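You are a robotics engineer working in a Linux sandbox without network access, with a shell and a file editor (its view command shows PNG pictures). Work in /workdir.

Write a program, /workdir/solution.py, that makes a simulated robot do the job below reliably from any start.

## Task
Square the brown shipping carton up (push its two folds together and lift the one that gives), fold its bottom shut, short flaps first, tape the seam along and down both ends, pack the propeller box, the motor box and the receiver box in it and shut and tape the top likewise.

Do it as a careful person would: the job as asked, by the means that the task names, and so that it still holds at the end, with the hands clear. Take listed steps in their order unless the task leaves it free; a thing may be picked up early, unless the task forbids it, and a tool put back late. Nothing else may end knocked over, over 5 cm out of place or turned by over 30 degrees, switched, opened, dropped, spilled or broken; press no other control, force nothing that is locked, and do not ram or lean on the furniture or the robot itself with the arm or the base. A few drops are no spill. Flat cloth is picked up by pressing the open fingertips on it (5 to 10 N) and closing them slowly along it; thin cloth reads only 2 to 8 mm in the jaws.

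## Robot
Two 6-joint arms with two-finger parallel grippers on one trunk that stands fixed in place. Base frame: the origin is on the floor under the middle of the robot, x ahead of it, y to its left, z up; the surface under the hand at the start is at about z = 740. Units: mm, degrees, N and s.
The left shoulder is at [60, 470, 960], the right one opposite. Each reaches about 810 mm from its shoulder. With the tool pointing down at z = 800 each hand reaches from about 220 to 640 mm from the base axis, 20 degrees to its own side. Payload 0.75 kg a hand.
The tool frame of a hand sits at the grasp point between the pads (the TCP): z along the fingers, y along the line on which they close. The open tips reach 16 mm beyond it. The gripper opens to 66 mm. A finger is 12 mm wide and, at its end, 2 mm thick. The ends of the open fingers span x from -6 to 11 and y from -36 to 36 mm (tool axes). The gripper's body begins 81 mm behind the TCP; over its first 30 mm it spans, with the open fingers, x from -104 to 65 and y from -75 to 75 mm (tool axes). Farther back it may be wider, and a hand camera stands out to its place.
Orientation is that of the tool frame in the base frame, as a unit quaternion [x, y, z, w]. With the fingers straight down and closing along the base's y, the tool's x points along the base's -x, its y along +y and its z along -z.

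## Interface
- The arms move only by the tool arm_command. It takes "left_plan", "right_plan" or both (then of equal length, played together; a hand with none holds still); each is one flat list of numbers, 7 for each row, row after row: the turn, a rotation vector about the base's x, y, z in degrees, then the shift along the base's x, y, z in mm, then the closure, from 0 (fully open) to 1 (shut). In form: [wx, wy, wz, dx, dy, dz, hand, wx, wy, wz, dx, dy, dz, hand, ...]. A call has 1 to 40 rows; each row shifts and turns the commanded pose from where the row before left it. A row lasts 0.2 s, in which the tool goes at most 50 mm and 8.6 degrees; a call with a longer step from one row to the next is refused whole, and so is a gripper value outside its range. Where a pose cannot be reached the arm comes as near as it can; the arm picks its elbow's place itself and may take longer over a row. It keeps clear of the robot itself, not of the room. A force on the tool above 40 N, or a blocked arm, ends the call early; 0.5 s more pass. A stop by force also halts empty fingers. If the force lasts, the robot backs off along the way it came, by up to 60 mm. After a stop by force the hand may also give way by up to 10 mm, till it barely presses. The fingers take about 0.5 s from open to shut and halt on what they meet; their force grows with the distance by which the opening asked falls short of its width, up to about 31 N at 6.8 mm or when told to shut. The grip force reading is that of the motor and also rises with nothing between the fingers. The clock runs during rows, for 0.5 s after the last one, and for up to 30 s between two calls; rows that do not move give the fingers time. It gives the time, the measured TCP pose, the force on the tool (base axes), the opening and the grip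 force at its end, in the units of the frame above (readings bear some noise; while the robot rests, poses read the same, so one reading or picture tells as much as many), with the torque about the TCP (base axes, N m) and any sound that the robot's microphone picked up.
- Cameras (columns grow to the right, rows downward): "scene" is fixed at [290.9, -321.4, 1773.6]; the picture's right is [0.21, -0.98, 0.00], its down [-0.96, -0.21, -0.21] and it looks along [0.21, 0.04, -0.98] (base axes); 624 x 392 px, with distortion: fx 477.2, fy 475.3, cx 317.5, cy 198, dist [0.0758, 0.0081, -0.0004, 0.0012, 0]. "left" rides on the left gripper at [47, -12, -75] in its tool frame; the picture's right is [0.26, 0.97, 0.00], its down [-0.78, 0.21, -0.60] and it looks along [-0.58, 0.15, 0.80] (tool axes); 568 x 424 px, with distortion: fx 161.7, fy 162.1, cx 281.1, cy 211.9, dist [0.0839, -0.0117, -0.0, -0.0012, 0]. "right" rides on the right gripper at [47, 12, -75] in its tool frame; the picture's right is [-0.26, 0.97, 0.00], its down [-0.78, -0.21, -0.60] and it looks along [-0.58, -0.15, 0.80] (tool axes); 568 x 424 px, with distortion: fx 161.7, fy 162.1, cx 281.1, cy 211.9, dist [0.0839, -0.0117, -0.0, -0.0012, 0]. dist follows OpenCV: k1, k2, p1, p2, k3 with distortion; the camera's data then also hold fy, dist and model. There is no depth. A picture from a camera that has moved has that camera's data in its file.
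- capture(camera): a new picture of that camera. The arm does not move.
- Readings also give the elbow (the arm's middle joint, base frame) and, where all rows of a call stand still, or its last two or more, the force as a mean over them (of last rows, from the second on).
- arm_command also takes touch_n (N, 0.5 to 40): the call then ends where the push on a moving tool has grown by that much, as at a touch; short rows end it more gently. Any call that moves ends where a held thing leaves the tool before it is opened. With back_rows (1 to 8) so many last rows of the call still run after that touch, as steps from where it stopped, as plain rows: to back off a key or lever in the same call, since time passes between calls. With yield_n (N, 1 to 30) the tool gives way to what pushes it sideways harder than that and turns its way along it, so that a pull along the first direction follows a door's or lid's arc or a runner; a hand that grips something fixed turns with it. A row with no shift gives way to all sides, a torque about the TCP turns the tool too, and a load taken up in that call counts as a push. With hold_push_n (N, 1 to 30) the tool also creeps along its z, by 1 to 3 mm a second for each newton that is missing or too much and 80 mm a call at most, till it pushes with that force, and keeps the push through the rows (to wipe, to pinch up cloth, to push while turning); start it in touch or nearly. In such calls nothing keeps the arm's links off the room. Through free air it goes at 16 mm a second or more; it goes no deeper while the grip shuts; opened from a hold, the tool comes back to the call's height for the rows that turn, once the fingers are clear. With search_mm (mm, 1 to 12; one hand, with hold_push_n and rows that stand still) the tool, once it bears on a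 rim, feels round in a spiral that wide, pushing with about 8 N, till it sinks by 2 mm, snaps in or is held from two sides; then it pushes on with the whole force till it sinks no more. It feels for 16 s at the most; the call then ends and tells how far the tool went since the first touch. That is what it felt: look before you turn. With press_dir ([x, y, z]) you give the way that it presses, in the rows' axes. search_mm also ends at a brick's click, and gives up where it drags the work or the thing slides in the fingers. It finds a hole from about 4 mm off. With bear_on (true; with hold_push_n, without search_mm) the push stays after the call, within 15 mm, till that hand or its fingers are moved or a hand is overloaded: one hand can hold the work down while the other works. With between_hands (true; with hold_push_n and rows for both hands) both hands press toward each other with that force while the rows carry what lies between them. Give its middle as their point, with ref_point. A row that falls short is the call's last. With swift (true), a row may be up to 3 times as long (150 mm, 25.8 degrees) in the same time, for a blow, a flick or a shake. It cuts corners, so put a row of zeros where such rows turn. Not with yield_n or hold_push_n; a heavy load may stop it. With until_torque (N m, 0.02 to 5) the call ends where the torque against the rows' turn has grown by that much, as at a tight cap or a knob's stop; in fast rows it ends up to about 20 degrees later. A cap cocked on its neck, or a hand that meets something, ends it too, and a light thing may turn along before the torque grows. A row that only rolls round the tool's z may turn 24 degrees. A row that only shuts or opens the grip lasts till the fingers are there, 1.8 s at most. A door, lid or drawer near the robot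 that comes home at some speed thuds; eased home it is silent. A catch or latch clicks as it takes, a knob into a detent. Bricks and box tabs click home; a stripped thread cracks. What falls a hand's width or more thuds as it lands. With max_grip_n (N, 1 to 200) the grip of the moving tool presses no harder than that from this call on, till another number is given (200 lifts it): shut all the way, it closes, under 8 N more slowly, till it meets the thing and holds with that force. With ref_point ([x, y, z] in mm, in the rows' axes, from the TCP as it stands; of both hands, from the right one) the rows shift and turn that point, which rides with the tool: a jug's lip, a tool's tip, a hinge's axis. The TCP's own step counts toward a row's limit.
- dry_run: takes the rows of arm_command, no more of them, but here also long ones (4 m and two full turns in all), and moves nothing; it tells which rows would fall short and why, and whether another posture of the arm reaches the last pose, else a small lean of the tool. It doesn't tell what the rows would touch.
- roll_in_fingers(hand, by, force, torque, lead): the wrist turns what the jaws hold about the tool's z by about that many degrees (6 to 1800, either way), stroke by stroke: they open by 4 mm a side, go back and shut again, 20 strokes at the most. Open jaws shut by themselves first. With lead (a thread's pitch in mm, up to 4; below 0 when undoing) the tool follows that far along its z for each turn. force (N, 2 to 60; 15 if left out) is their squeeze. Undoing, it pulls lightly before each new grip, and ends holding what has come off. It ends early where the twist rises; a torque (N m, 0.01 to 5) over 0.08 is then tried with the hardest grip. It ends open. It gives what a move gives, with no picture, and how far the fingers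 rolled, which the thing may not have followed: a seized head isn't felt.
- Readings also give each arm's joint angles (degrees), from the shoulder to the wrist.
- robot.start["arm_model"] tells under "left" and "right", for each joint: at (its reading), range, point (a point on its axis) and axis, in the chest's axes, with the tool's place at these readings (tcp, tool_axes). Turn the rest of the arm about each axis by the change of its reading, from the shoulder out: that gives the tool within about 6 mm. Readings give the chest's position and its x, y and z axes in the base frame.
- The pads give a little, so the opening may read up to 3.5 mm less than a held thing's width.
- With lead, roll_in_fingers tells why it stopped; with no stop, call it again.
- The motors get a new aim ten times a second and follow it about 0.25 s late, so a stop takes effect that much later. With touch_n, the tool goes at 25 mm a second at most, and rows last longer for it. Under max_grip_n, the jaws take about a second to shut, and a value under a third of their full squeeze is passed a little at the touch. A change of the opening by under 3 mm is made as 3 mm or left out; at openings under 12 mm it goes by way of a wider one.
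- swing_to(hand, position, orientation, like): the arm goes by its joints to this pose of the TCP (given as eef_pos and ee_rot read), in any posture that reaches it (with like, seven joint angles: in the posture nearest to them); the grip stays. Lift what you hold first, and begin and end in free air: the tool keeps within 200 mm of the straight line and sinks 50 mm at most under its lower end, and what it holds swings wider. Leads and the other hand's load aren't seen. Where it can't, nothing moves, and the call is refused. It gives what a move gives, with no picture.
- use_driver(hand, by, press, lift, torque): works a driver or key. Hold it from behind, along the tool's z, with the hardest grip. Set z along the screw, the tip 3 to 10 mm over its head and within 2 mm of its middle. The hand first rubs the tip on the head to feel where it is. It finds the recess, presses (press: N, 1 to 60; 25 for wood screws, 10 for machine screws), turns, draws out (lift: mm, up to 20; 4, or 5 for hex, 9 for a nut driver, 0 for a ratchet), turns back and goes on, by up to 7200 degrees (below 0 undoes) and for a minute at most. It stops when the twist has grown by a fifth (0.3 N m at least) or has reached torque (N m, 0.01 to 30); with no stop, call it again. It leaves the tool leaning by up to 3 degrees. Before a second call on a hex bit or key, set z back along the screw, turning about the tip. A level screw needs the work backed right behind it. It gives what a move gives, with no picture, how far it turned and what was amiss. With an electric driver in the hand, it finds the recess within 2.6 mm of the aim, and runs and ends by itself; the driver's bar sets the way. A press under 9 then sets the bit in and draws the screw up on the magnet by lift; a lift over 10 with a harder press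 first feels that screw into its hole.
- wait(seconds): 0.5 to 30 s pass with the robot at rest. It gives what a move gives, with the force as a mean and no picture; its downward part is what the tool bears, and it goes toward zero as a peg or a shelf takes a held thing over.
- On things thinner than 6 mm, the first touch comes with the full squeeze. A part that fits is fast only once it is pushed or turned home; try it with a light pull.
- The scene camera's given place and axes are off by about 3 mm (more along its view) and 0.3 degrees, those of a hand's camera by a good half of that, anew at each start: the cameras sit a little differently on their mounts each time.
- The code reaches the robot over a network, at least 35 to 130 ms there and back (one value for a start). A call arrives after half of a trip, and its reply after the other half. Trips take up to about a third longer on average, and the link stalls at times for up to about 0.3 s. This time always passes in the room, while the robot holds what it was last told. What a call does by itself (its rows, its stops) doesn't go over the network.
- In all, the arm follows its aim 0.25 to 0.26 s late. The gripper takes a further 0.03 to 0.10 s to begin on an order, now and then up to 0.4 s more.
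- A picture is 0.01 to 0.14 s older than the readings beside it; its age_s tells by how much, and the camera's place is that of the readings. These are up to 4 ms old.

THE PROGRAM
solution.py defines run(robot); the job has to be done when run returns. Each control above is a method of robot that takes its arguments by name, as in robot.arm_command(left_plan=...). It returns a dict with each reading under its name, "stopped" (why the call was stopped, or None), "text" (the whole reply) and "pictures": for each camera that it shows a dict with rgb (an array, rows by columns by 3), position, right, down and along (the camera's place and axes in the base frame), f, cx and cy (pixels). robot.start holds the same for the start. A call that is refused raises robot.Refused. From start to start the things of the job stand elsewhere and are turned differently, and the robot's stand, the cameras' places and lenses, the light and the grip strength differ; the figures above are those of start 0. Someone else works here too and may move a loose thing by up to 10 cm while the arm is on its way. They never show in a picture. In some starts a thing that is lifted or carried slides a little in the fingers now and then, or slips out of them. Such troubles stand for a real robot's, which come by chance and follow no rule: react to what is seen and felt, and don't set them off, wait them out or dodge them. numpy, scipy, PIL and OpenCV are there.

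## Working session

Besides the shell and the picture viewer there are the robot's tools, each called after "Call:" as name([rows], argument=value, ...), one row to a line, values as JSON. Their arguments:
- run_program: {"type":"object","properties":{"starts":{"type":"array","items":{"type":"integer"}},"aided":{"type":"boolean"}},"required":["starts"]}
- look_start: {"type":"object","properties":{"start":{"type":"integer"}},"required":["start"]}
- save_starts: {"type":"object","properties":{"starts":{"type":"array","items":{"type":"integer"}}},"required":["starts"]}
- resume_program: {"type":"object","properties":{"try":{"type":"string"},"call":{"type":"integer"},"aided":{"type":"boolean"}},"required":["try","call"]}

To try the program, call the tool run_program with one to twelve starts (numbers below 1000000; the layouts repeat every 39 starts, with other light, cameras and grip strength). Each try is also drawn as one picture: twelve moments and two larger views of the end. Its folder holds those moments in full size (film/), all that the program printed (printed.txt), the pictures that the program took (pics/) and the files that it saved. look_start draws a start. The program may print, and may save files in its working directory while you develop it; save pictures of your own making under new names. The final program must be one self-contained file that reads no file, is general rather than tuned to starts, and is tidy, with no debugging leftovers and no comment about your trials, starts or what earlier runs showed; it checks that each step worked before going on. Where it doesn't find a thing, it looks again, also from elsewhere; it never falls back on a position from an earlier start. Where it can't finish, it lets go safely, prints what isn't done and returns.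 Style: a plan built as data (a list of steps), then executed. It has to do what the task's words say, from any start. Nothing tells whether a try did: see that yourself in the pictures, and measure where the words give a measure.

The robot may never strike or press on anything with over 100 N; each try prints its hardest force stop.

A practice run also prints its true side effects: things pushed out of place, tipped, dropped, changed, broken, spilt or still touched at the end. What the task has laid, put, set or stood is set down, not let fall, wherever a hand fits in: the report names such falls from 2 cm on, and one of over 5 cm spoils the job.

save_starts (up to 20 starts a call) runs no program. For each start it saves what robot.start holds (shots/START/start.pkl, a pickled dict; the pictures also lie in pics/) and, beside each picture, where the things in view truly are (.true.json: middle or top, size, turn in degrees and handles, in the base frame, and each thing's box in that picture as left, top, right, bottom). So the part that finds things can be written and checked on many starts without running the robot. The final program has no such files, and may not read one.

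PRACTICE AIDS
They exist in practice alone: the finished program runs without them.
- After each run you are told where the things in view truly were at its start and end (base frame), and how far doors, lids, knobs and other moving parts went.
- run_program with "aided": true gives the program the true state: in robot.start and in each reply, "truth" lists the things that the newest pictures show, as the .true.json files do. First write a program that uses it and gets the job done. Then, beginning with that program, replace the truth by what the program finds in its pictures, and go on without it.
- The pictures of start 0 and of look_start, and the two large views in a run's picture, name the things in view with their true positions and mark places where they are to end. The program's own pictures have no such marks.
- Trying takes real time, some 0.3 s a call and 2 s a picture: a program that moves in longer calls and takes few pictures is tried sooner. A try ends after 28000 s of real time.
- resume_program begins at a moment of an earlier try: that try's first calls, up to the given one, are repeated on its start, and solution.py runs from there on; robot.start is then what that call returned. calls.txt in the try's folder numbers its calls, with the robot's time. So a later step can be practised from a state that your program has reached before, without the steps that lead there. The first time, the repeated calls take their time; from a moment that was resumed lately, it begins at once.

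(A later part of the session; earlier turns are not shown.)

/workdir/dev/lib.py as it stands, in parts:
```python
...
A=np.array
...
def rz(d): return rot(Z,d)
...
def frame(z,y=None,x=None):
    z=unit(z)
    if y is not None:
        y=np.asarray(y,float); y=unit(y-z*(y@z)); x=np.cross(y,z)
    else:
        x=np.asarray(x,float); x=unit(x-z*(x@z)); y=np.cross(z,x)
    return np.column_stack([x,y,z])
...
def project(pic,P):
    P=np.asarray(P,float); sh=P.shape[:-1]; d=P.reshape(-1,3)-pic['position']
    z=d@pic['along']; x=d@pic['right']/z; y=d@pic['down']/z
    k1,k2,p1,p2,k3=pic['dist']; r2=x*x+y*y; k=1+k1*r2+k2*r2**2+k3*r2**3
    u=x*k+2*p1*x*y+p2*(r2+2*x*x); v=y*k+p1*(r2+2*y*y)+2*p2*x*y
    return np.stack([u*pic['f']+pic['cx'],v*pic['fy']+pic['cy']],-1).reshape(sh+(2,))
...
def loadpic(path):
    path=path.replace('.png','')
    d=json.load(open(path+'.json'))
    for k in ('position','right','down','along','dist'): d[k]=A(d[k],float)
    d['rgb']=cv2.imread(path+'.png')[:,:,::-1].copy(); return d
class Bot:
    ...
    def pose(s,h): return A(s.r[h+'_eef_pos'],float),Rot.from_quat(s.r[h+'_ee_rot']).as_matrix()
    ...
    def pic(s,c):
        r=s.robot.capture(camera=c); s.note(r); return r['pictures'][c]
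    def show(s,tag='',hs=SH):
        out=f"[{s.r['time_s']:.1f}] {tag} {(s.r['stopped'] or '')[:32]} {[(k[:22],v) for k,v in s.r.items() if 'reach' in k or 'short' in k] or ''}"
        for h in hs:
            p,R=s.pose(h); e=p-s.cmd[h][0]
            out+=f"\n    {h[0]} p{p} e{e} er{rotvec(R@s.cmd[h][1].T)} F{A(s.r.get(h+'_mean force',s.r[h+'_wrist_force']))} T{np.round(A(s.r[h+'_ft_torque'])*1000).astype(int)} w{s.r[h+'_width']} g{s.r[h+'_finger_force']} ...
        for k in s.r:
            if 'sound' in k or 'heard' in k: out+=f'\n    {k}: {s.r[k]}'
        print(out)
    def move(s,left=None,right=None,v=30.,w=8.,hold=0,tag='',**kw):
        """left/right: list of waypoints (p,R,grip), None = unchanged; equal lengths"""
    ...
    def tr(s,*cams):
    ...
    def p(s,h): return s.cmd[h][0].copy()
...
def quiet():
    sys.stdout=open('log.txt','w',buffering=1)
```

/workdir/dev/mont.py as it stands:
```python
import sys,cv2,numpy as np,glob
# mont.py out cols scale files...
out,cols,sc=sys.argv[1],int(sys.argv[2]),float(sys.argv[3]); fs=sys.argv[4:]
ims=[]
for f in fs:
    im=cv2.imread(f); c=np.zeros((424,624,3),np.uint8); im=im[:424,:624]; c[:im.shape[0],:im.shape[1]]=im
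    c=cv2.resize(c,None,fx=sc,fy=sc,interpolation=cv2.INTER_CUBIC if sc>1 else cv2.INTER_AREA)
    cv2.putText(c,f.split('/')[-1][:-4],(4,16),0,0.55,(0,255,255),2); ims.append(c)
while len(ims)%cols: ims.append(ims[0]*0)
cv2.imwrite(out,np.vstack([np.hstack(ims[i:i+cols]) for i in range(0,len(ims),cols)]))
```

```bash
cd /workdir; cat > solution.py <<'EOF'
import sys; sys.path.insert(0,'/workdir/dev')
from lib import *
def run(robot):
    quiet(); b=Bot(robot)
    u=rz(-88)@X; n=np.cross(Z,u); c=A([369,26,0.])
    RL=frame(u*0.46-Z*0.88,x=[-1,0,0]); RR=frame(-u*0.1-Z*0.99,y=[-1,0,0])
    L=c-120*u+n*15; Rf=c+290*u+n*15
    b.move(left=(L-u*16+Z*880,RL,1),right=(Rf+u*22+Z*880,RR,1),tag=None)
    b.move(left=(L-u*16+Z*770,),right=(Rf+u*22+Z*770,),tag=None)
    b.move(left=(L-u*16+Z*748,),right=(Rf+u*22+Z*744,),v=6)
    zl=b.pose('left')[0][2]; zr=b.pose('right')[0][2]
    b.move(right=(Rf+u*22+Z*(zr+6),),v=6); b.move(right=(Rf-u*2+Z*(zr+0),),v=4); b.tr('scene','left','right')
    for f in (10,20,30,30):
        b.move(right=(None,),hold=15,hold_push_n=f,press_dir=list(-u),bear_on=True,tag=None); b.show(str(f)); print(b.r['text'].split('chest')[0].split('right_elbow')[1]); b.tr()
    b.tr('left','right')
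    b.move(right=(b.p('right')+Z*20,),v=2,hold_push_n=30,press_dir=list(-u),bear_on=True,tag=None); b.show(); b.tr()
EOF
```

```text
(no output)
```

Call:
run_program(starts=[20], aided=true)

```text
start 20: the program ran to its end; ended at 26 s after 20 calls; force stops 0; side effects: spares carton is still touched; spares carton back is still touched; spares carton left is still touched; spares props is still touched; picture: runs/012_start20/film.png
truly, at the start (base frame, mm): brown shipping carton middle [369.0, 26.0, 742.0], turned -88.0 degrees; propeller box middle [461.0, 244.0, 757.0], turned 28.0 degrees; brown shipping carton inside top [325.0, 25.0, 828.0], turned -88.0 degrees; motor box middle [336.0, 242.0, 760.0], turned 80.0 degrees; receiver box middle [619.0, 235.0, 755.0], turned -159.0 degrees; brown shipping carton back wall middle [376.0, -143.0, 752.0], turned to 178.0 degrees (shut 90.0, open 0.0); brown shipping carton back bottom flap middle [282.0, -147.0, 752.0], turned to 0.0 degrees (shut 90.0, open 0.0); brown shipping carton left wall middle [368.0, 62.0, 749.0], turned to 2.0 degrees (shut 90.0, open 0.0); brown shipping carton front bottom flap middle [276.0, 23.0, 742.0], turned to 0.0 degrees (shut 90.0, open 0.0); brown shipping carton left bottom flap middle [278.0, 58.0, 749.0], turned to 0.0 degrees (shut 90.0, open 0.0); brown shipping carton back top flap middle [470.0, -140.0, 752.0], turned to 0.0 degrees (shut 90.0, open 0.0); brown shipping carton front top flap middle [463.0, 30.0, 742.0], turned to 0.0 degrees (shut 90.0, open 0.0); brown shipping carton left top flap middle [458.0, 65.0, 749.0], turned to 0.0 degrees (shut 90.0, open 0.0); leaflet middle [751.0, -116.0, 873.0], turned -73.0 degrees
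truly, at the end (base frame, mm): brown shipping carton middle [399.0, 58.0, 749.0], turned -77.0 degrees; propeller box middle [471.0, 254.0, 757.0], turned 26.0 degrees; brown shipping carton inside top [356.0, 50.0, 836.0], turned -77.0 degrees; motor box middle [336.0, 243.0, 760.0], turned 80.0 degrees; receiver box middle [619.0, 235.0, 755.0], turned -159.0 degrees; brown shipping carton right wall middle [445.0, -142.0, 757.0], turned to 2.0 degrees (shut 90.0, open 0.0); brown shipping carton left wall middle [391.0, 92.0, 755.0], turned to 2.0 degrees (shut 90.0, open 0.0); brown shipping carton left top flap middle [479.0, 113.0, 755.0], turned to 0.0 degrees (shut 90.0, open 0.0); brown shipping carton back wall middle [437.0, -107.0, 763.0], turned to 178.0 degrees (shut 90.0, open 0.0); brown shipping carton right bottom flap middle [357.0, -162.0, 758.0], turned to 0.0 degrees (shut 90.0, open 0.0); brown shipping carton left bottom flap middle [304.0, 72.0, 756.0], turned to 0.0 degrees (shut 90.0, open 0.0); brown shipping carton front top flap middle [491.0, 79.0, 749.0], turned to 0.0 degrees (shut 90.0, open 0.0); brown shipping carton back top flap middle [529.0, -86.0, 763.0], turned to 0.0 degrees (shut 90.0, open 0.0); brown shipping carton back bottom flap middle [346.0, -128.0, 764.0], turned to 0.0 degrees (shut 90.0, open 0.0); brown shipping carton front bottom flap middle [308.0, 37.0, 750.0], turned to -0.0 degrees (shut 90.0, open 0.0); red tape gun middle [485.0, -478.0, 769.0], turned -15.0 degrees
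truly, parts that move: brown shipping carton back wall turns from 90 (shut) to 0 (open) degrees: 178 at the start, 178 to 178 on the way, 178 at the end; brown shipping carton back bottom flap turns from 90 (shut) to 0 (open) degrees: 0 at the start, 0 to 0 on the way, 0 at the end; brown shipping carton left wall turns from 90 (shut) to 0 (open) degrees: 2 at the start, 2 to 2 on the way, 2 at the end; brown shipping carton front bottom flap turns from 90 (shut) to 0 (open) degrees: 0 at the start, 0 to 0 on the way, -0 at the end; brown shipping carton left bottom flap turns from 90 (shut) to 0 (open) degrees: 0 at the start, 0 to 0 on the way, 0 at the end; brown shipping carton back top flap turns from 90 (shut) to 0 (open) degrees: 0 at the start, 0 to 0 on the way, 0 at the end; brown shipping carton front top flap turns from 90 (shut) to 0 (open) degrees: 0 at the start, 0 to 0 on the way, 0 at the end; brown shipping carton left top flap turns from 90 (shut) to 0 (open) degrees: 0 at the start, 0 to 0 on the way, 0 at the end
```

```bash
cd /workdir; W=250 dev/L | sed 's/BBF.*BW/BW/'; P=$(ls -d runs/* | tail -1)/pics; python3 dev/mont.py v/a.png 2 1 $(ls $P/*left.png $P/*right.png | sort | tail -n +3 | head -4)
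```

```text
/workdir/runs/012_start20
[6.3]   
    l p[380.7 162.7 756. ] e[1.5 0.3 8. ] er[-0.4 -0.4  0.7] F[ 0.   1.7 10.7] T[ 280  360 -250] w0.0 g25.1
    r p[ 393.9 -286.1  756.4] e[-1.  -0.8 12.4] er[ 0.6  1.3 -0.1] F[-0.4 -0.4 12.4] T[-280  280  100] w0.0 g25.0
[7.6]   
    r p[ 390.5 -287.8  762.7] e[-4.4 -2.5  0.3] er[0.1 2.4 0.1] F[ 5.6  1.8 -6.9] T[ 130 -210  -40] w0.0 g24.9
[9.6]   
    r p[ 389.7 -265.1  763.1] e[-4.3 -3.8  6.7] er[0.5 1.8 0.1] F[-5.7 -4.   2.4] T[  80 -120  -80] w0.0 g25.0
    truth [369.0, 27.0, 742.0] -88.0 0 BW=178.0 LW=2.0 RW=2.0
[13.5] 10  
    l p[381.8 163.7 755.2] e[2.6 1.3 7.2] er[-0.4 -0.4  0.9] F[-1.5  2.5 10.3] T[ 30 -10  50] w0.0 g25.0
    r p[ 396.8 -252.3  761.7] e[2.8 9.  5.3] er[-0.3  2.  -1.9] F[ -7.3 -10.1   4.8] T[  90 -220  -60] w0.0 g25.7
: [235.0, -369.0, 1188.8]
right joints allow a turn about the tool's z of: [240.0, -110.0]

    truth [369.0, 38.0, 743.0] -86.0 0 BW=178.0 LW=2.0 RW=2.0
[17.3] 20  
    l p[382.6 165.6 755.4] e[3.4 3.2 7.4] er[-0.4 -0.3  1.1] F[-3.5  5.7 13.5] T[-20 -60 120] w0.0 g24.6
    r p[ 405.8 -248.7  760.5] e[11.8 12.6  4.1] er[-1.3  2.2 -3.5] F[ -8.4 -21.7   8.3] T[ -10 -210  -50] w0.0 g24.7
: [241.1, -365.0, 1183.0]
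right joints allow a turn about the tool's z of: [230.0, -110.0]

    truth [372.0, 41.0, 744.0] -85.0 1 BW=178.0 LW=2.0 RW=2.0
   STOP stopped in row 8 (right hand): the arm was blocked (hand on something outside); the commanded pose is now the measured one
[19.5] 30 stopped in row 8 (right hand): t 
    l p[384.1 168.6 755.4] e[4.9 6.2 7.4] er[-0.4 -0.2  1.5] F[-4.7  8.8 15.9] T[ 110 -170    0] w0.0 g24.7
    r p[ 416.8 -245.2  760. ] e[0. 0. 0.] er[0. 0. 0.] F[ -8.5 -27.4  10.1] T[-120   80   50] w0.0 g24.8
: [246.1, -362.0, 1178.0]
right joints allow a turn about the tool's z of: [230.0, -110.0]

    truth [376.0, 44.0, 744.0] -84.0 1 BW=178.0 LW=2.0 RW=2.0
   STOP stopped in row 16 (right hand): the arm was blocked (hand on something outside); the commanded pose is now the measured one
[23.2] 30 stopped in row 16 (right hand):  
    l p[389.6 178.1 755.1] e[10.4 15.7  7.1] er[-0.2  0.5  3.2] F[-1.6  5.3  4.9] T[  50 -170  160] w0.0 g25.0
    r p[ 447.4 -232.8  760.1] e[0. 0. 0.] er[0. 0. 0.] F[ -6.5 -17.3   5.5] T[-150   90   60] w0.0 g24.4
: [260.1, -352.7, 1160.0]
right joints allow a turn about the tool's z of: [220.0, -120.0]

    truth [389.0, 53.0, 744.0] -80.0 1 BW=178.0 LW=2.0 RW=2.0
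    truth [389.0, 53.0, 744.0] -80.0 1 BW=178.0 LW=2.0 RW=2.0
[25.9]   
    l p[393.5 183.  755.2] e[14.3 20.6  7.2] er[-0.5  0.5  3.9] F[-1.8  6.1  6.8] T[  90 -100  160] w0.0 g24.9
    r p[ 471.4 -222.8  778.4] e[24.  10.  -1.7] er[-1.8 -0.3 -4.3] F[ -6.4 -22.1   1.6] T[  50 -250  -50] w0.0 g25.1
    truth [399.0, 58.0, 749.0] -77.0 1 BW=178.0 LW=2.0 RW=2.0
```

```bash
cd /workdir; python3 - <<'EOF'
import sys; sys.path.insert(0,'dev')
from lib import *
def ortho(pic,z,x0=0,x1=900,y0=-900,y1=600,k=0.4):
    xs=np.arange(x1,x0,-1/k); ys=np.arange(y1,y0,-1/k); gy,gx=np.meshgrid(ys,xs)
    P=np.stack([gx,gy,gx*0+z],-1)
    uv=project(pic,P).astype(np.float32); im=cv2.remap(pic['rgb'][:,:,::-1].copy(),uv[...,0],uv[...,1],cv2.INTER_LINEAR)
    im=np.clip((im/255.)**0.7*255,0,255).astype(np.uint8)
    for x in range(x0,x1,100): cv2.line(im,(0,int((x1-x)*k)),(im.shape[1],int((x1-x)*k)),(255,0,0) if x!=200 else (0,0,255),1) if x in(200,) else None; cv2.putText(im,str(x),(2,int((x1-x)*k)+4),0,.35,(255,0,0))
    for y in range(y0,y1,200): cv2.putText(im,str(y),(int((y1-y)*k)-12,10),0,.35,(255,0,0))
    return im
ims=[]
for s,z in [(3,833),(16,833),(1,833),(2,740),(5,740),(12,740),(22,740),(38,740),(0,740)]:
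    im=ortho(loadpic(f'shots/{s}/pics/000_scene'),z); cv2.putText(im,f'{s} z{z}',(40,40),0,.7,(0,255,255),2); ims.append(im)
cv2.imwrite('v/b.png',np.vstack([np.hstack(ims[i:i+3]) for i in (0,3,6)]))
EOF
```

```text
(no output)
```

View /workdir/v/b.png

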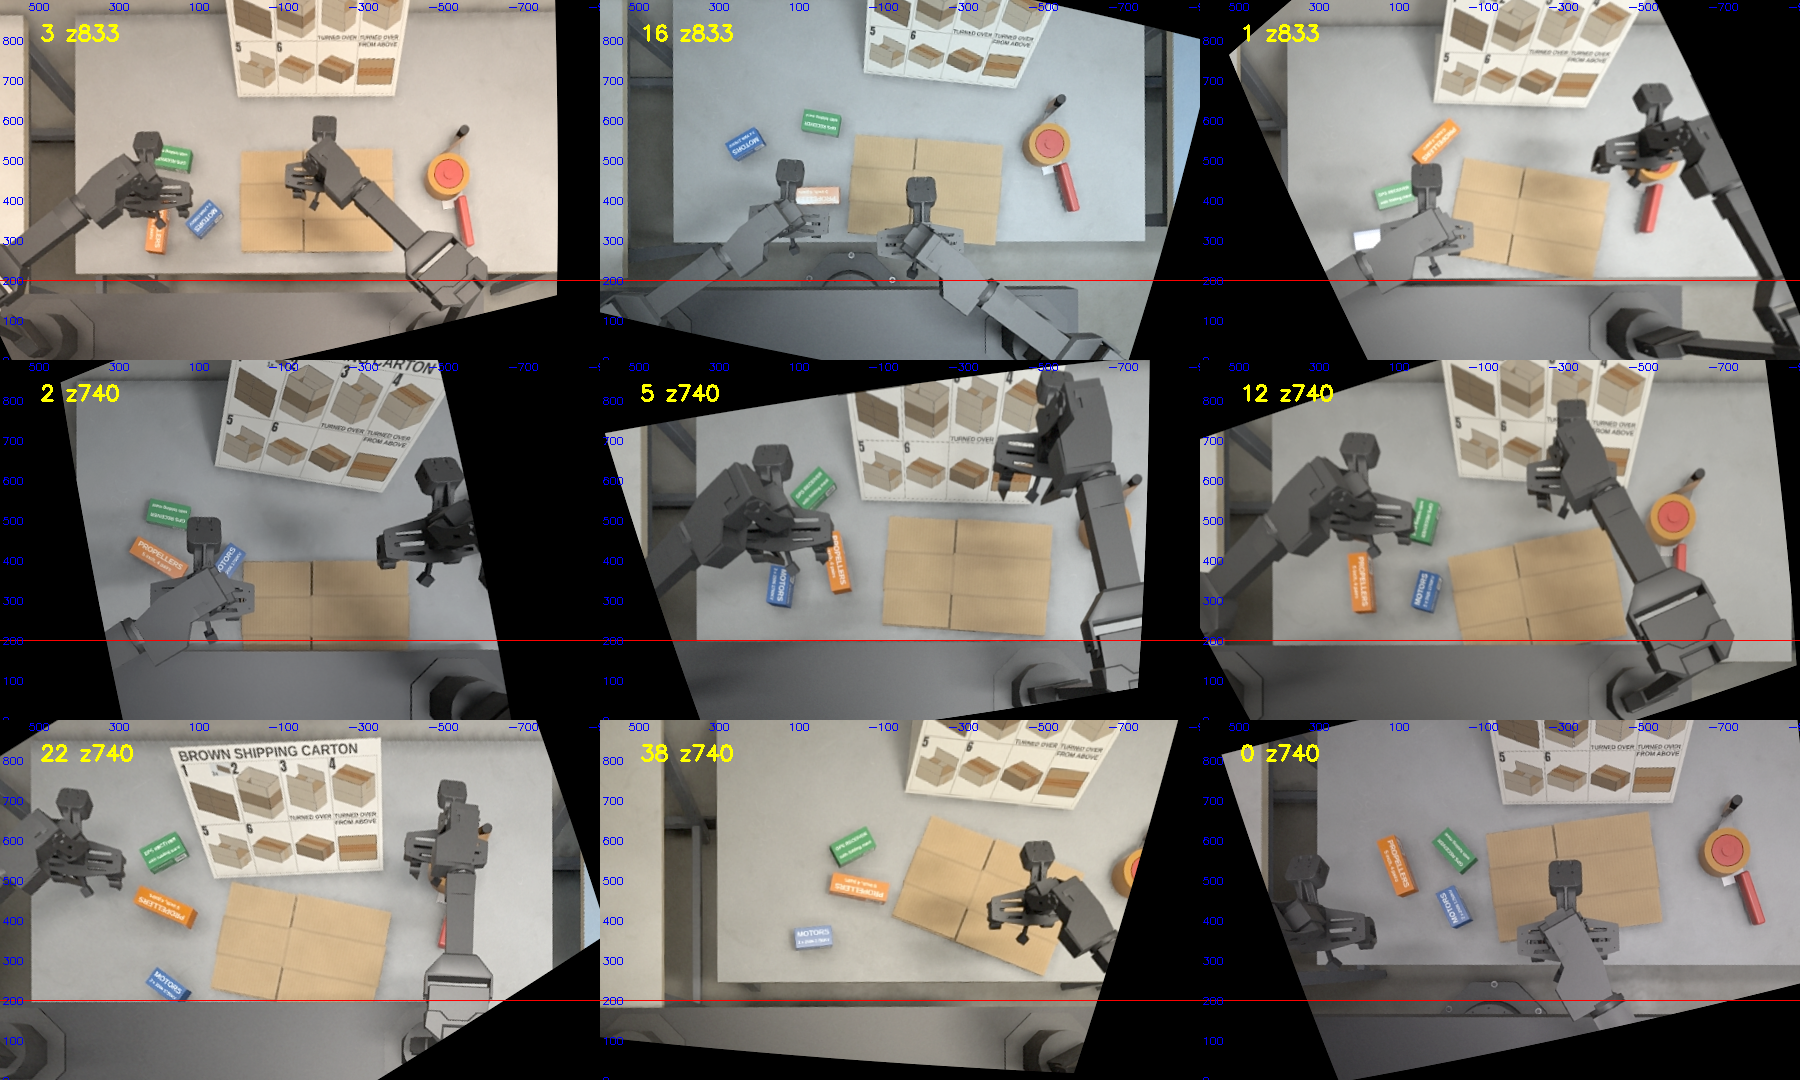

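```bash
cd /workdir; ls; cat dev/lib.py; cat solution.py; ls runs | tail
```

```text
dev
pics
runs
shots
solution.py
start0
v
import json, math, pickle, re
import numpy as np, cv2
from scipy.spatial.transform import Rotation as Rot
np.set_printoptions(precision=1, suppress=True, linewidth=160)
A=np.array
X,Y,Z=np.eye(3)
TABLE=740.
def unit(v):
    v=np.asarray(v,float); return v/np.linalg.norm(v)
def rot(axis,deg): return Rot.from_rotvec(unit(axis)*math.radians(deg)).as_matrix()
def rz(d): return rot(Z,d)
DOWN=A([[-1.,0,0],[0,1,0],[0,0,-1]])
def frame(z,y=None,x=None):
    z=unit(z)
    if y is not None:
        y=np.asarray(y,float); y=unit(y-z*(y@z)); x=np.cross(y,z)
    else:
        x=np.asarray(x,float); x=unit(x-z*(x@z)); y=np.cross(z,x)
    return np.column_stack([x,y,z])
def rotvec(R): return np.degrees(Rot.from_matrix(R).as_rotvec())
SH={'left':A([60,470,960.]),'right':A([60,-470,960.])}
UP=math.hypot(59.5,300); UPA=math.degrees(math.atan2(59.5,300)); FORE=300.; HAND=199.8
def ik(hand,p,R,flip=False):
    """joint angles q1,q2,q4,q5,q6,q7 (right-arm signs); None when out of reach"""
    w=p-HAND*R[:,2]-SH[hand]
    q1=math.degrees(math.atan2(w[1],w[0])); r=math.hypot(w[0],w[1]); d=np.linalg.norm(w)
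    if d>UP+FORE-1: return None
    a=math.degrees(math.acos((UP**2+d*d-FORE**2)/(2*UP*d)))
    e=math.degrees(math.acos((UP**2+FORE**2-d*d)/(2*UP*FORE)))
    q2=math.degrees(math.atan2(r,w[2]))-a-UPA
    q4=180-e+UPA
    F=rz(q1)@rot(Y,q2+q4)   # forearm along its z
    M=F.T@R
    q6=math.degrees(math.acos(np.clip(M[2,2],-1,1))); q5=math.degrees(math.atan2(M[1,2],M[0,2]))
    if flip: q6=-q6; q5=(q5+360)%360-180
    N=(rz(q5)@rot(Y,q6)).T@M
    q7=math.degrees(math.atan2(N[1,0],N[0,0]))
    return A([q1,q2,q4,q5,q6,q7])
def project(pic,P):
    P=np.asarray(P,float); sh=P.shape[:-1]; d=P.reshape(-1,3)-pic['position']
    z=d@pic['along']; x=d@pic['right']/z; y=d@pic['down']/z
    k1,k2,p1,p2,k3=pic['dist']; r2=x*x+y*y; k=1+k1*r2+k2*r2**2+k3*r2**3
    u=x*k+2*p1*x*y+p2*(r2+2*x*x); v=y*k+p1*(r2+2*y*y)+2*p2*x*y
    return np.stack([u*pic['f']+pic['cx'],v*pic['fy']+pic['cy']],-1).reshape(sh+(2,))
def rays(pic,uv):
    uv=np.asarray(uv,float).reshape(-1,1,2)
    K=A([[pic['f'],0,pic['cx']],[0,pic['fy'],pic['cy']],[0,0,1]])
    n=cv2.undistortPointsIter(uv,K,np.asarray(pic['dist'],float),None,None,(3,50,1e-9)).reshape(-1,2)
    d=n[:,:1]*pic['right']+n[:,1:]*pic['down']+pic['along']
    return d/np.linalg.norm(d,axis=1,keepdims=True)
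def onplane(pic,uv,z):
    d=rays(pic,uv); return pic['position']+d*((z-pic['position'][2])/d[:,2])[:,None]
def loadpic(path):
    path=path.replace('.png','')
    d=json.load(open(path+'.json'))
    for k in ('position','right','down','along','dist'): d[k]=A(d[k],float)
    d['rgb']=cv2.imread(path+'.png')[:,:,::-1].copy(); return d
class Bot:
    def __init__(s,robot,cmd=None):
        s.robot=robot; s.r=robot.start; s.truth={}
        s.cmd={h:s.pose(h) for h in SH}
        s.grip={h:(0. if s.r[h+'_width']>60 else 1.) for h in SH}
        s.note(s.r)
    def note(s,r):
        for t in r.get('truth',[]) or []: s.truth[t['name'].replace('brown shipping carton','c').strip()]=t
    def pose(s,h): return A(s.r[h+'_eef_pos'],float),Rot.from_quat(s.r[h+'_ee_rot']).as_matrix()
    def sync(s,*hs):
        for h in hs or SH: s.cmd[h]=s.pose(h)
    def pic(s,c):
        r=s.robot.capture(camera=c); s.note(r); return r['pictures'][c]
    def show(s,tag='',hs=SH):
        out=f"[{s.r['time_s']:.1f}] {tag} {(s.r['stopped'] or '')[:32]} {[(k[:22],v) for k,v in s.r.items() if 'reach' in k or 'short' in k] or ''}"
        for h in hs:
            p,R=s.pose(h); e=p-s.cmd[h][0]
            out+=f"\n    {h[0]} p{p} e{e} er{rotvec(R@s.cmd[h][1].T)} F{A(s.r.get(h+'_mean force',s.r[h+'_wrist_force']))} T{np.round(A(s.r[h+'_ft_torque'])*1000).astype(int)} w{s.r[h+'_width']} g{s.r[h+'_finger_force']}"
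        for k in s.r:
            if 'sound' in k or 'heard' in k: out+=f'\n    {k}: {s.r[k]}'
        print(out)
    def move(s,left=None,right=None,v=30.,w=8.,hold=0,tag='',**kw):
        """left/right: list of waypoints (p,R,grip), None = unchanged; equal lengths"""
        plans={h:(p if isinstance(p,list) else [p]) for h,p in (('left',left),('right',right)) if p is not None}
        n=max(len(p) for p in plans.values()); rows={h:[] for h in plans}; c0=dict(s.cmd)
        for i in range(n):
            seg={}; k=1
            for h,pl in plans.items():
                wp=tuple(pl[min(i,len(pl)-1)])+(None,None)
                p0,R0=s.cmd[h]; p=p0 if wp[0] is None else A(wp[0],float); R=R0 if wp[1] is None else wp[1]
                if wp[2] is not None: s.grip[h]=wp[2]
                seg[h]=(rotvec(R@R0.T),p-p0); s.cmd[h]=(p,R)
                k=max(k,math.ceil(np.linalg.norm(p-p0)/v-1e-6),math.ceil(np.linalg.norm(seg[h][0])/w-1e-6))
            for h in plans: rows[h]+=[list(seg[h][0]/k)+list(seg[h][1]/k)+[s.grip[h]]]*k
        for h in plans: rows[h]+=[[0]*6+[s.grip[h]]]*hold
        N=len(rows[h])
        for i in range(0,N,40):
            s.r=s.robot.arm_command(**{h+'_plan':[float(x) for r in rows[h][i:i+40] for x in r] for h in plans},**kw); s.note(s.r)
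            if s.r['stopped']: break
        if s.r['stopped']:
            m=re.search(r'row (\d+)',s.r['stopped'])
            if m and "row's line" in s.r['stopped']:
                j=i+int(m.group(1))-1
                for h in plans:
                    p,R=c0[h]
                    for r in rows[h][:j]: p=p+r[3:6]; R=Rot.from_rotvec(np.radians(r[:3])).as_matrix()@R
                    r=A(rows[h][min(j,N-1)]); d=r[3:6]; t=((s.pose(h)[0]-p)@d)/(d@d) if d@d>1e-9 else 0
                    s.cmd[h]=(p+t*d,Rot.from_rotvec(np.radians(r[:3]*np.clip(t,0,1))).as_matrix()@R)
            else: print('   STOP',s.r['stopped']); s.sync(*plans)
        if tag is not None: s.show(tag,plans)
        return s.r
    def swing(s,h,p,R,like=None):
        kw={} if like is None else {'like':like}
        s.r=s.robot.swing_to(hand=h,position=[float(x) for x in p],orientation=[float(x) for x in Rot.from_matrix(R).as_quat()],**kw)
        s.cmd[h]=(A(p,float),R); s.show('swing',[h]); return s.r
    def wait(s,t):
        s.r=s.robot.wait(seconds=t); s.note(s.r); return s.r
    def angles(s):
        return {k[2:]:t['now'] for k,t in s.truth.items() if 'now' in t}
    def tr(s,*cams):
        s.truth={}
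        for c in cams or ('scene',): s.pic(c)
        c=s.truth.get('c',{}); sh=lambda k:''.join(w[0] for w in k.split()).upper().replace('F','f',1) if k.startswith('front') else ''.join(w[0] for w in k.split()).upper()
        print('    truth',*[c[k] for k in ('centre','yaw','tilt') if k in c],' '.join(f'{sh(k)}={v:.1f}' for k,v in sorted(s.angles().items(),key=lambda kv:kv[0].split()[1:]+[kv[0]])))
        g=s.truth.get('red tape gun')
        if g and getattr(s,'gun',False): print('    gun',g['centre'],g['yaw'],g['tilt'],g.get('handles'))
        o=[k for k in s.truth if not k.startswith('c') and k not in ('red tape gun','leaflet','motor box','propeller box','receiver box')]
        for k in o: print('    ',s.truth[k])
    def p(s,h): return s.cmd[h][0].copy()
    def R(s,h): return s.cmd[h][1].copy()
    def by(s,h,d,**kw): return s.move(**{h:(s.p(h)+d,)},**kw)
    def touch(s,h,d,n=5,v=4,**kw): return s.move(**{h:(s.p(h)+d,)},v=v,touch_n=n,**kw)
    def save(s,name='state'): pickle.dump((s.cmd,s.grip),open(f'{name}.pkl','wb'))
import sys, builtins
def quiet():
    sys.stdout=open('log.txt','w',buffering=1)
import sys; sys.path.insert(0,'/workdir/dev')
from lib import *
def run(robot):
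    quiet(); b=Bot(robot)
    u=rz(-88)@X; n=np.cross(Z,u); c=A([369,26,0.])
    RL=frame(u*0.46-Z*0.88,x=[-1,0,0]); RR=frame(-u*0.1-Z*0.99,y=[-1,0,0])
    L=c-120*u+n*15; Rf=c+290*u+n*15
    b.move(left=(L-u*16+Z*880,RL,1),right=(Rf+u*22+Z*880,RR,1),tag=None)
    b.move(left=(L-u*16+Z*770,),right=(Rf+u*22+Z*770,),tag=None)
    b.move(left=(L-u*16+Z*748,),right=(Rf+u*22+Z*744,),v=6)
    zl=b.pose('left')[0][2]; zr=b.pose('right')[0][2]
    b.move(right=(Rf+u*22+Z*(zr+6),),v=6); b.move(right=(Rf-u*2+Z*(zr+0),),v=4); b.tr('scene','left','right')
    for f in (10,20,30,30):
        b.move(right=(None,),hold=15,hold_push_n=f,press_dir=list(-u),bear_on=True,tag=None); b.show(str(f)); print(b.r['text'].split('chest')[0].split('right_elbow')[1]); b.tr()
    b.tr('left','right')
    b.move(right=(b.p('right')+Z*20,),v=2,hold_push_n=30,press_dir=list(-u),bear_on=True,tag=None); b.show(); b.tr()
003_start3
004_start3
005_start3
006_start3
007_start3
008_start3
009_start3
010_start20
011_start20
012_start20
```

View /workdir/start0/pics/000_scene.png

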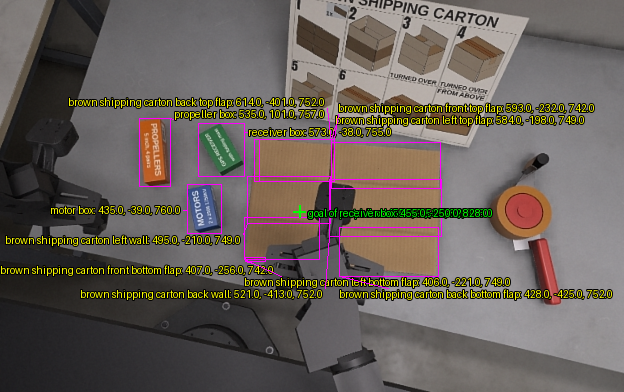

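```bash
cd /workdir; python3 -c "
import json
for t in json.load(open('shots/3/pics/000_scene.true.json')) if isinstance(json.load(open('shots/3/pics/000_scene.true.json')),list) else json.load(open('shots/3/pics/000_scene.true.json'))['things']: print(t)
"; ls v dev shots/3 shots/3/pics; cat dev/mont.py dev/crop.py dev/L
```

```text
{'name': 'brown shipping carton', 'centre': [435.0, -105.0, 742.0], 'size': [240.0, 101.0, 4.0], 'yaw': -90.0, 'tilt': 0, 'foot_top_z': [740.0, 743.0]}
{'name': 'propeller box', 'centre': [366.0, 231.0, 757.0], 'size': [140.0, 45.0, 35.0], 'yaw': 173.0, 'tilt': 0, 'foot_top_z': [740.0, 775.0], 'box': [183, 200, 222, 251]}
{'name': 'brown shipping carton inside', 'top': [390.0, -105.0, 828.0], 'size': [228.0, 158.0], 'yaw': -90.0}
{'name': 'motor box', 'centre': [383.0, 107.0, 760.0], 'size': [90.0, 48.0, 40.0], 'yaw': 136.0, 'tilt': 0, 'foot_top_z': [740.0, 780.0], 'box': [230, 207, 271, 244]}
{'name': 'receiver box', 'centre': [547.0, 195.0, 755.0], 'size': [100.0, 55.0, 30.0], 'yaw': 80.0, 'tilt': 0, 'foot_top_z': [740.0, 770.0], 'box': [217, 151, 256, 181]}
{'name': 'brown shipping carton back bottom flap', 'centre': [341.0, -275.0, 752.0], 'handles': [[307.0, -314.0, 752.0]], 'moves': 'turns', 'axis': [0.0, -1.0, 0.0], 'pivot': [384.0, -275.0, 752.0], 'now': 0.0, 'shut_open': [90.0, 0.0], 'box': [343, 246, 438, 298]}
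{'name': 'brown shipping carton back wall', 'centre': [435.0, -275.0, 752.0], 'moves': 'turns', 'axis': [-1.0, 0.0, 0.0], 'pivot': [435.0, -395.0, 750.0], 'now': 178.0, 'shut_open': [90.0, 0.0], 'box': [348, 212, 447, 260]}
{'name': 'brown shipping carton front bottom flap', 'centre': [341.0, -105.0, 742.0], 'handles': [[306.0, -66.0, 742.0]], 'moves': 'turns', 'axis': [0.0, 1.0, 0.0], 'pivot': [384.0, -105.0, 742.0], 'now': 0.0, 'shut_open': [90.0, 0.0], 'box': [279, 247, 368, 284]}
{'name': 'brown shipping carton left bottom flap', 'centre': [345.0, -70.0, 749.0], 'handles': [[310.0, -97.0, 750.0]], 'moves': 'turns', 'axis': [0.0, -1.0, 0.03], 'pivot': [388.0, -70.0, 749.0], 'now': 0.0, 'shut_open': [90.0, 0.0], 'box': [279, 232, 348, 276]}
{'name': 'brown shipping carton left wall', 'centre': [435.0, -70.0, 749.0], 'moves': 'turns', 'axis': [-1.0, 0.0, 0.0], 'pivot': [435.0, -155.0, 750.0], 'now': 2.0, 'shut_open': [90.0, 0.0], 'box': [285, 200, 352, 245]}
{'name': 'brown shipping carton back top flap', 'centre': [529.0, -275.0, 752.0], 'handles': [[564.0, -275.0, 752.0]], 'moves': 'turns', 'axis': [0.0, 1.0, 0.0], 'pivot': [486.0, -275.0, 752.0], 'now': 0.0, 'shut_open': [90.0, 0.0], 'box': [358, 181, 450, 228]}
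{'name': 'brown shipping carton front top flap', 'centre': [529.0, -105.0, 742.0], 'handles': [[564.0, -105.0, 742.0]], 'moves': 'turns', 'axis': [0.0, -1.0, 0.0], 'pivot': [486.0, -105.0, 742.0], 'now': 0.0, 'shut_open': [90.0, 0.0], 'box': [303, 172, 363, 207]}
{'name': 'brown shipping carton left top flap', 'centre': [525.0, -70.0, 749.0], 'handles': [[560.0, -70.0, 749.0]], 'moves': 'turns', 'axis': [0.0, 1.0, -0.03], 'pivot': [482.0, -70.0, 749.0], 'now': 0.0, 'shut_open': [90.0, 0.0], 'box': [295, 172, 360, 208]}
{'name': 'red tape gun', 'centre': [454.0, -546.0, 769.0], 'size': [307.0, 125.0, 58.0], 'yaw': 10.0, 'tilt': 0, 'foot_top_z': [740.0, 798.0], 'handles': [[365.0, -579.0, 769.0]], 'box': [477, 191, 531, 313]}
dev:
L
__pycache__
crop.py
lib.py
mont.py

shots/3:
pics
start.pkl

shots/3/pics:
000_left.json
000_left.png
000_left.true.json
000_right.json
000_right.png
000_right.true.json
000_scene.json
000_scene.png
000_scene.true.json

v:
a.png
b.png
m0.png
m1.png
m2.png
m3.png
m4.png
s0.png
s1.png
s14.png
s2.png
s21.png
s27.png
s29.png
s3.png
s31.png
s32.png
s4.png
s5.png
import sys,cv2,numpy as np,glob
# mont.py out cols scale files...
out,cols,sc=sys.argv[1],int(sys.argv[2]),float(sys.argv[3]); fs=sys.argv[4:]
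ims=[]
for f in fs:
    im=cv2.imread(f); c=np.zeros((424,624,3),np.uint8); im=im[:424,:624]; c[:im.shape[0],:im.shape[1]]=im
    c=cv2.resize(c,None,fx=sc,fy=sc,interpolation=cv2.INTER_CUBIC if sc>1 else cv2.INTER_AREA)
    cv2.putText(c,f.split('/')[-1][:-4],(4,16),0,0.55,(0,255,255),2); ims.append(c)
while len(ims)%cols: ims.append(ims[0]*0)
cv2.imwrite(out,np.vstack([np.hstack(ims[i:i+cols]) for i in range(0,len(ims),cols)]))
import sys,cv2,numpy as np
# crop.py out cols size  file:x,y,r ...
out,cols,S=sys.argv[1],int(sys.argv[2]),int(sys.argv[3]); ims=[]
for a in sys.argv[4:]:
    f,c=a.split(':'); x,y,r=map(int,c.split(',')); im=cv2.imread(f)
    k=S/(2*r); M=np.array([[k,0,-(x-r)*k],[0,k,-(y-r)*k]]); c=cv2.warpAffine(im,M,(S,S),flags=cv2.INTER_CUBIC)
    st=10 if r<=60 else 20 if r<=120 else 50
    for t in range((x-r)//st*st+st,x+r,st): cv2.putText(c,str(t),(int((t-x+r)*k)-10,S-8),0,0.35,(255,0,255),1); cv2.line(c,(int((t-x+r)*k),S-6),(int((t-x+r)*k),S),(255,0,255))
    for t in range((y-r)//st*st+st,y+r,st): cv2.putText(c,str(t),(8,int((t-y+r)*k)+4),0,0.35,(255,0,255),1); cv2.line(c,(0,int((t-y+r)*k)),(6,int((t-y+r)*k)),(255,0,255))
    cv2.putText(c,f.split('/')[-1][:-4],(40,16),0,0.55,(0,255,255),2); ims.append(c)
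while len(ims)%cols: ims.append(ims[0]*0)
cv2.imwrite(out,np.vstack([np.hstack(ims[i:i+cols]) for i in range(0,len(ims),cols)]))
#!/bin/bash
# print the newest log
d=$(ls -d /workdir/runs/* | tail -1); echo $d; cut -c1-${W:-170} $d/log.txt | ${@:-cat}; tail -5 $d/printed.txt
```

```bash
cd /workdir
ls runs/*/pics | head -50; python3 dev/mont.py v/a.png 3 0.8 shots/{1,4,5,6,7,8}/pics/000_scene.png
```

```text
runs/003_start3/pics:
000_left.json
000_left.png
000_right.json
000_right.png
000_scene.json
000_scene.png
004_right.json
004_right.png
005_scene.json
005_scene.png

runs/004_start3/pics:
000_left.json
000_left.png
000_right.json
000_right.png
000_scene.json
000_scene.png
002_right.json
002_right.png
003_scene.json
003_scene.png
005_right.json
005_right.png
007_right.json
007_right.png
009_right.json
009_right.png
012_right.json
012_right.png
014_right.json
014_right.png
019_right.json
019_right.png
021_right.json
021_right.png
025_right.json
025_right.png
027_right.json
027_right.png
031_right.json
031_right.png
032_scene.json
032_scene.png

runs/005_start3/pics:
000_left.json
000_left.png
000_right.json
```

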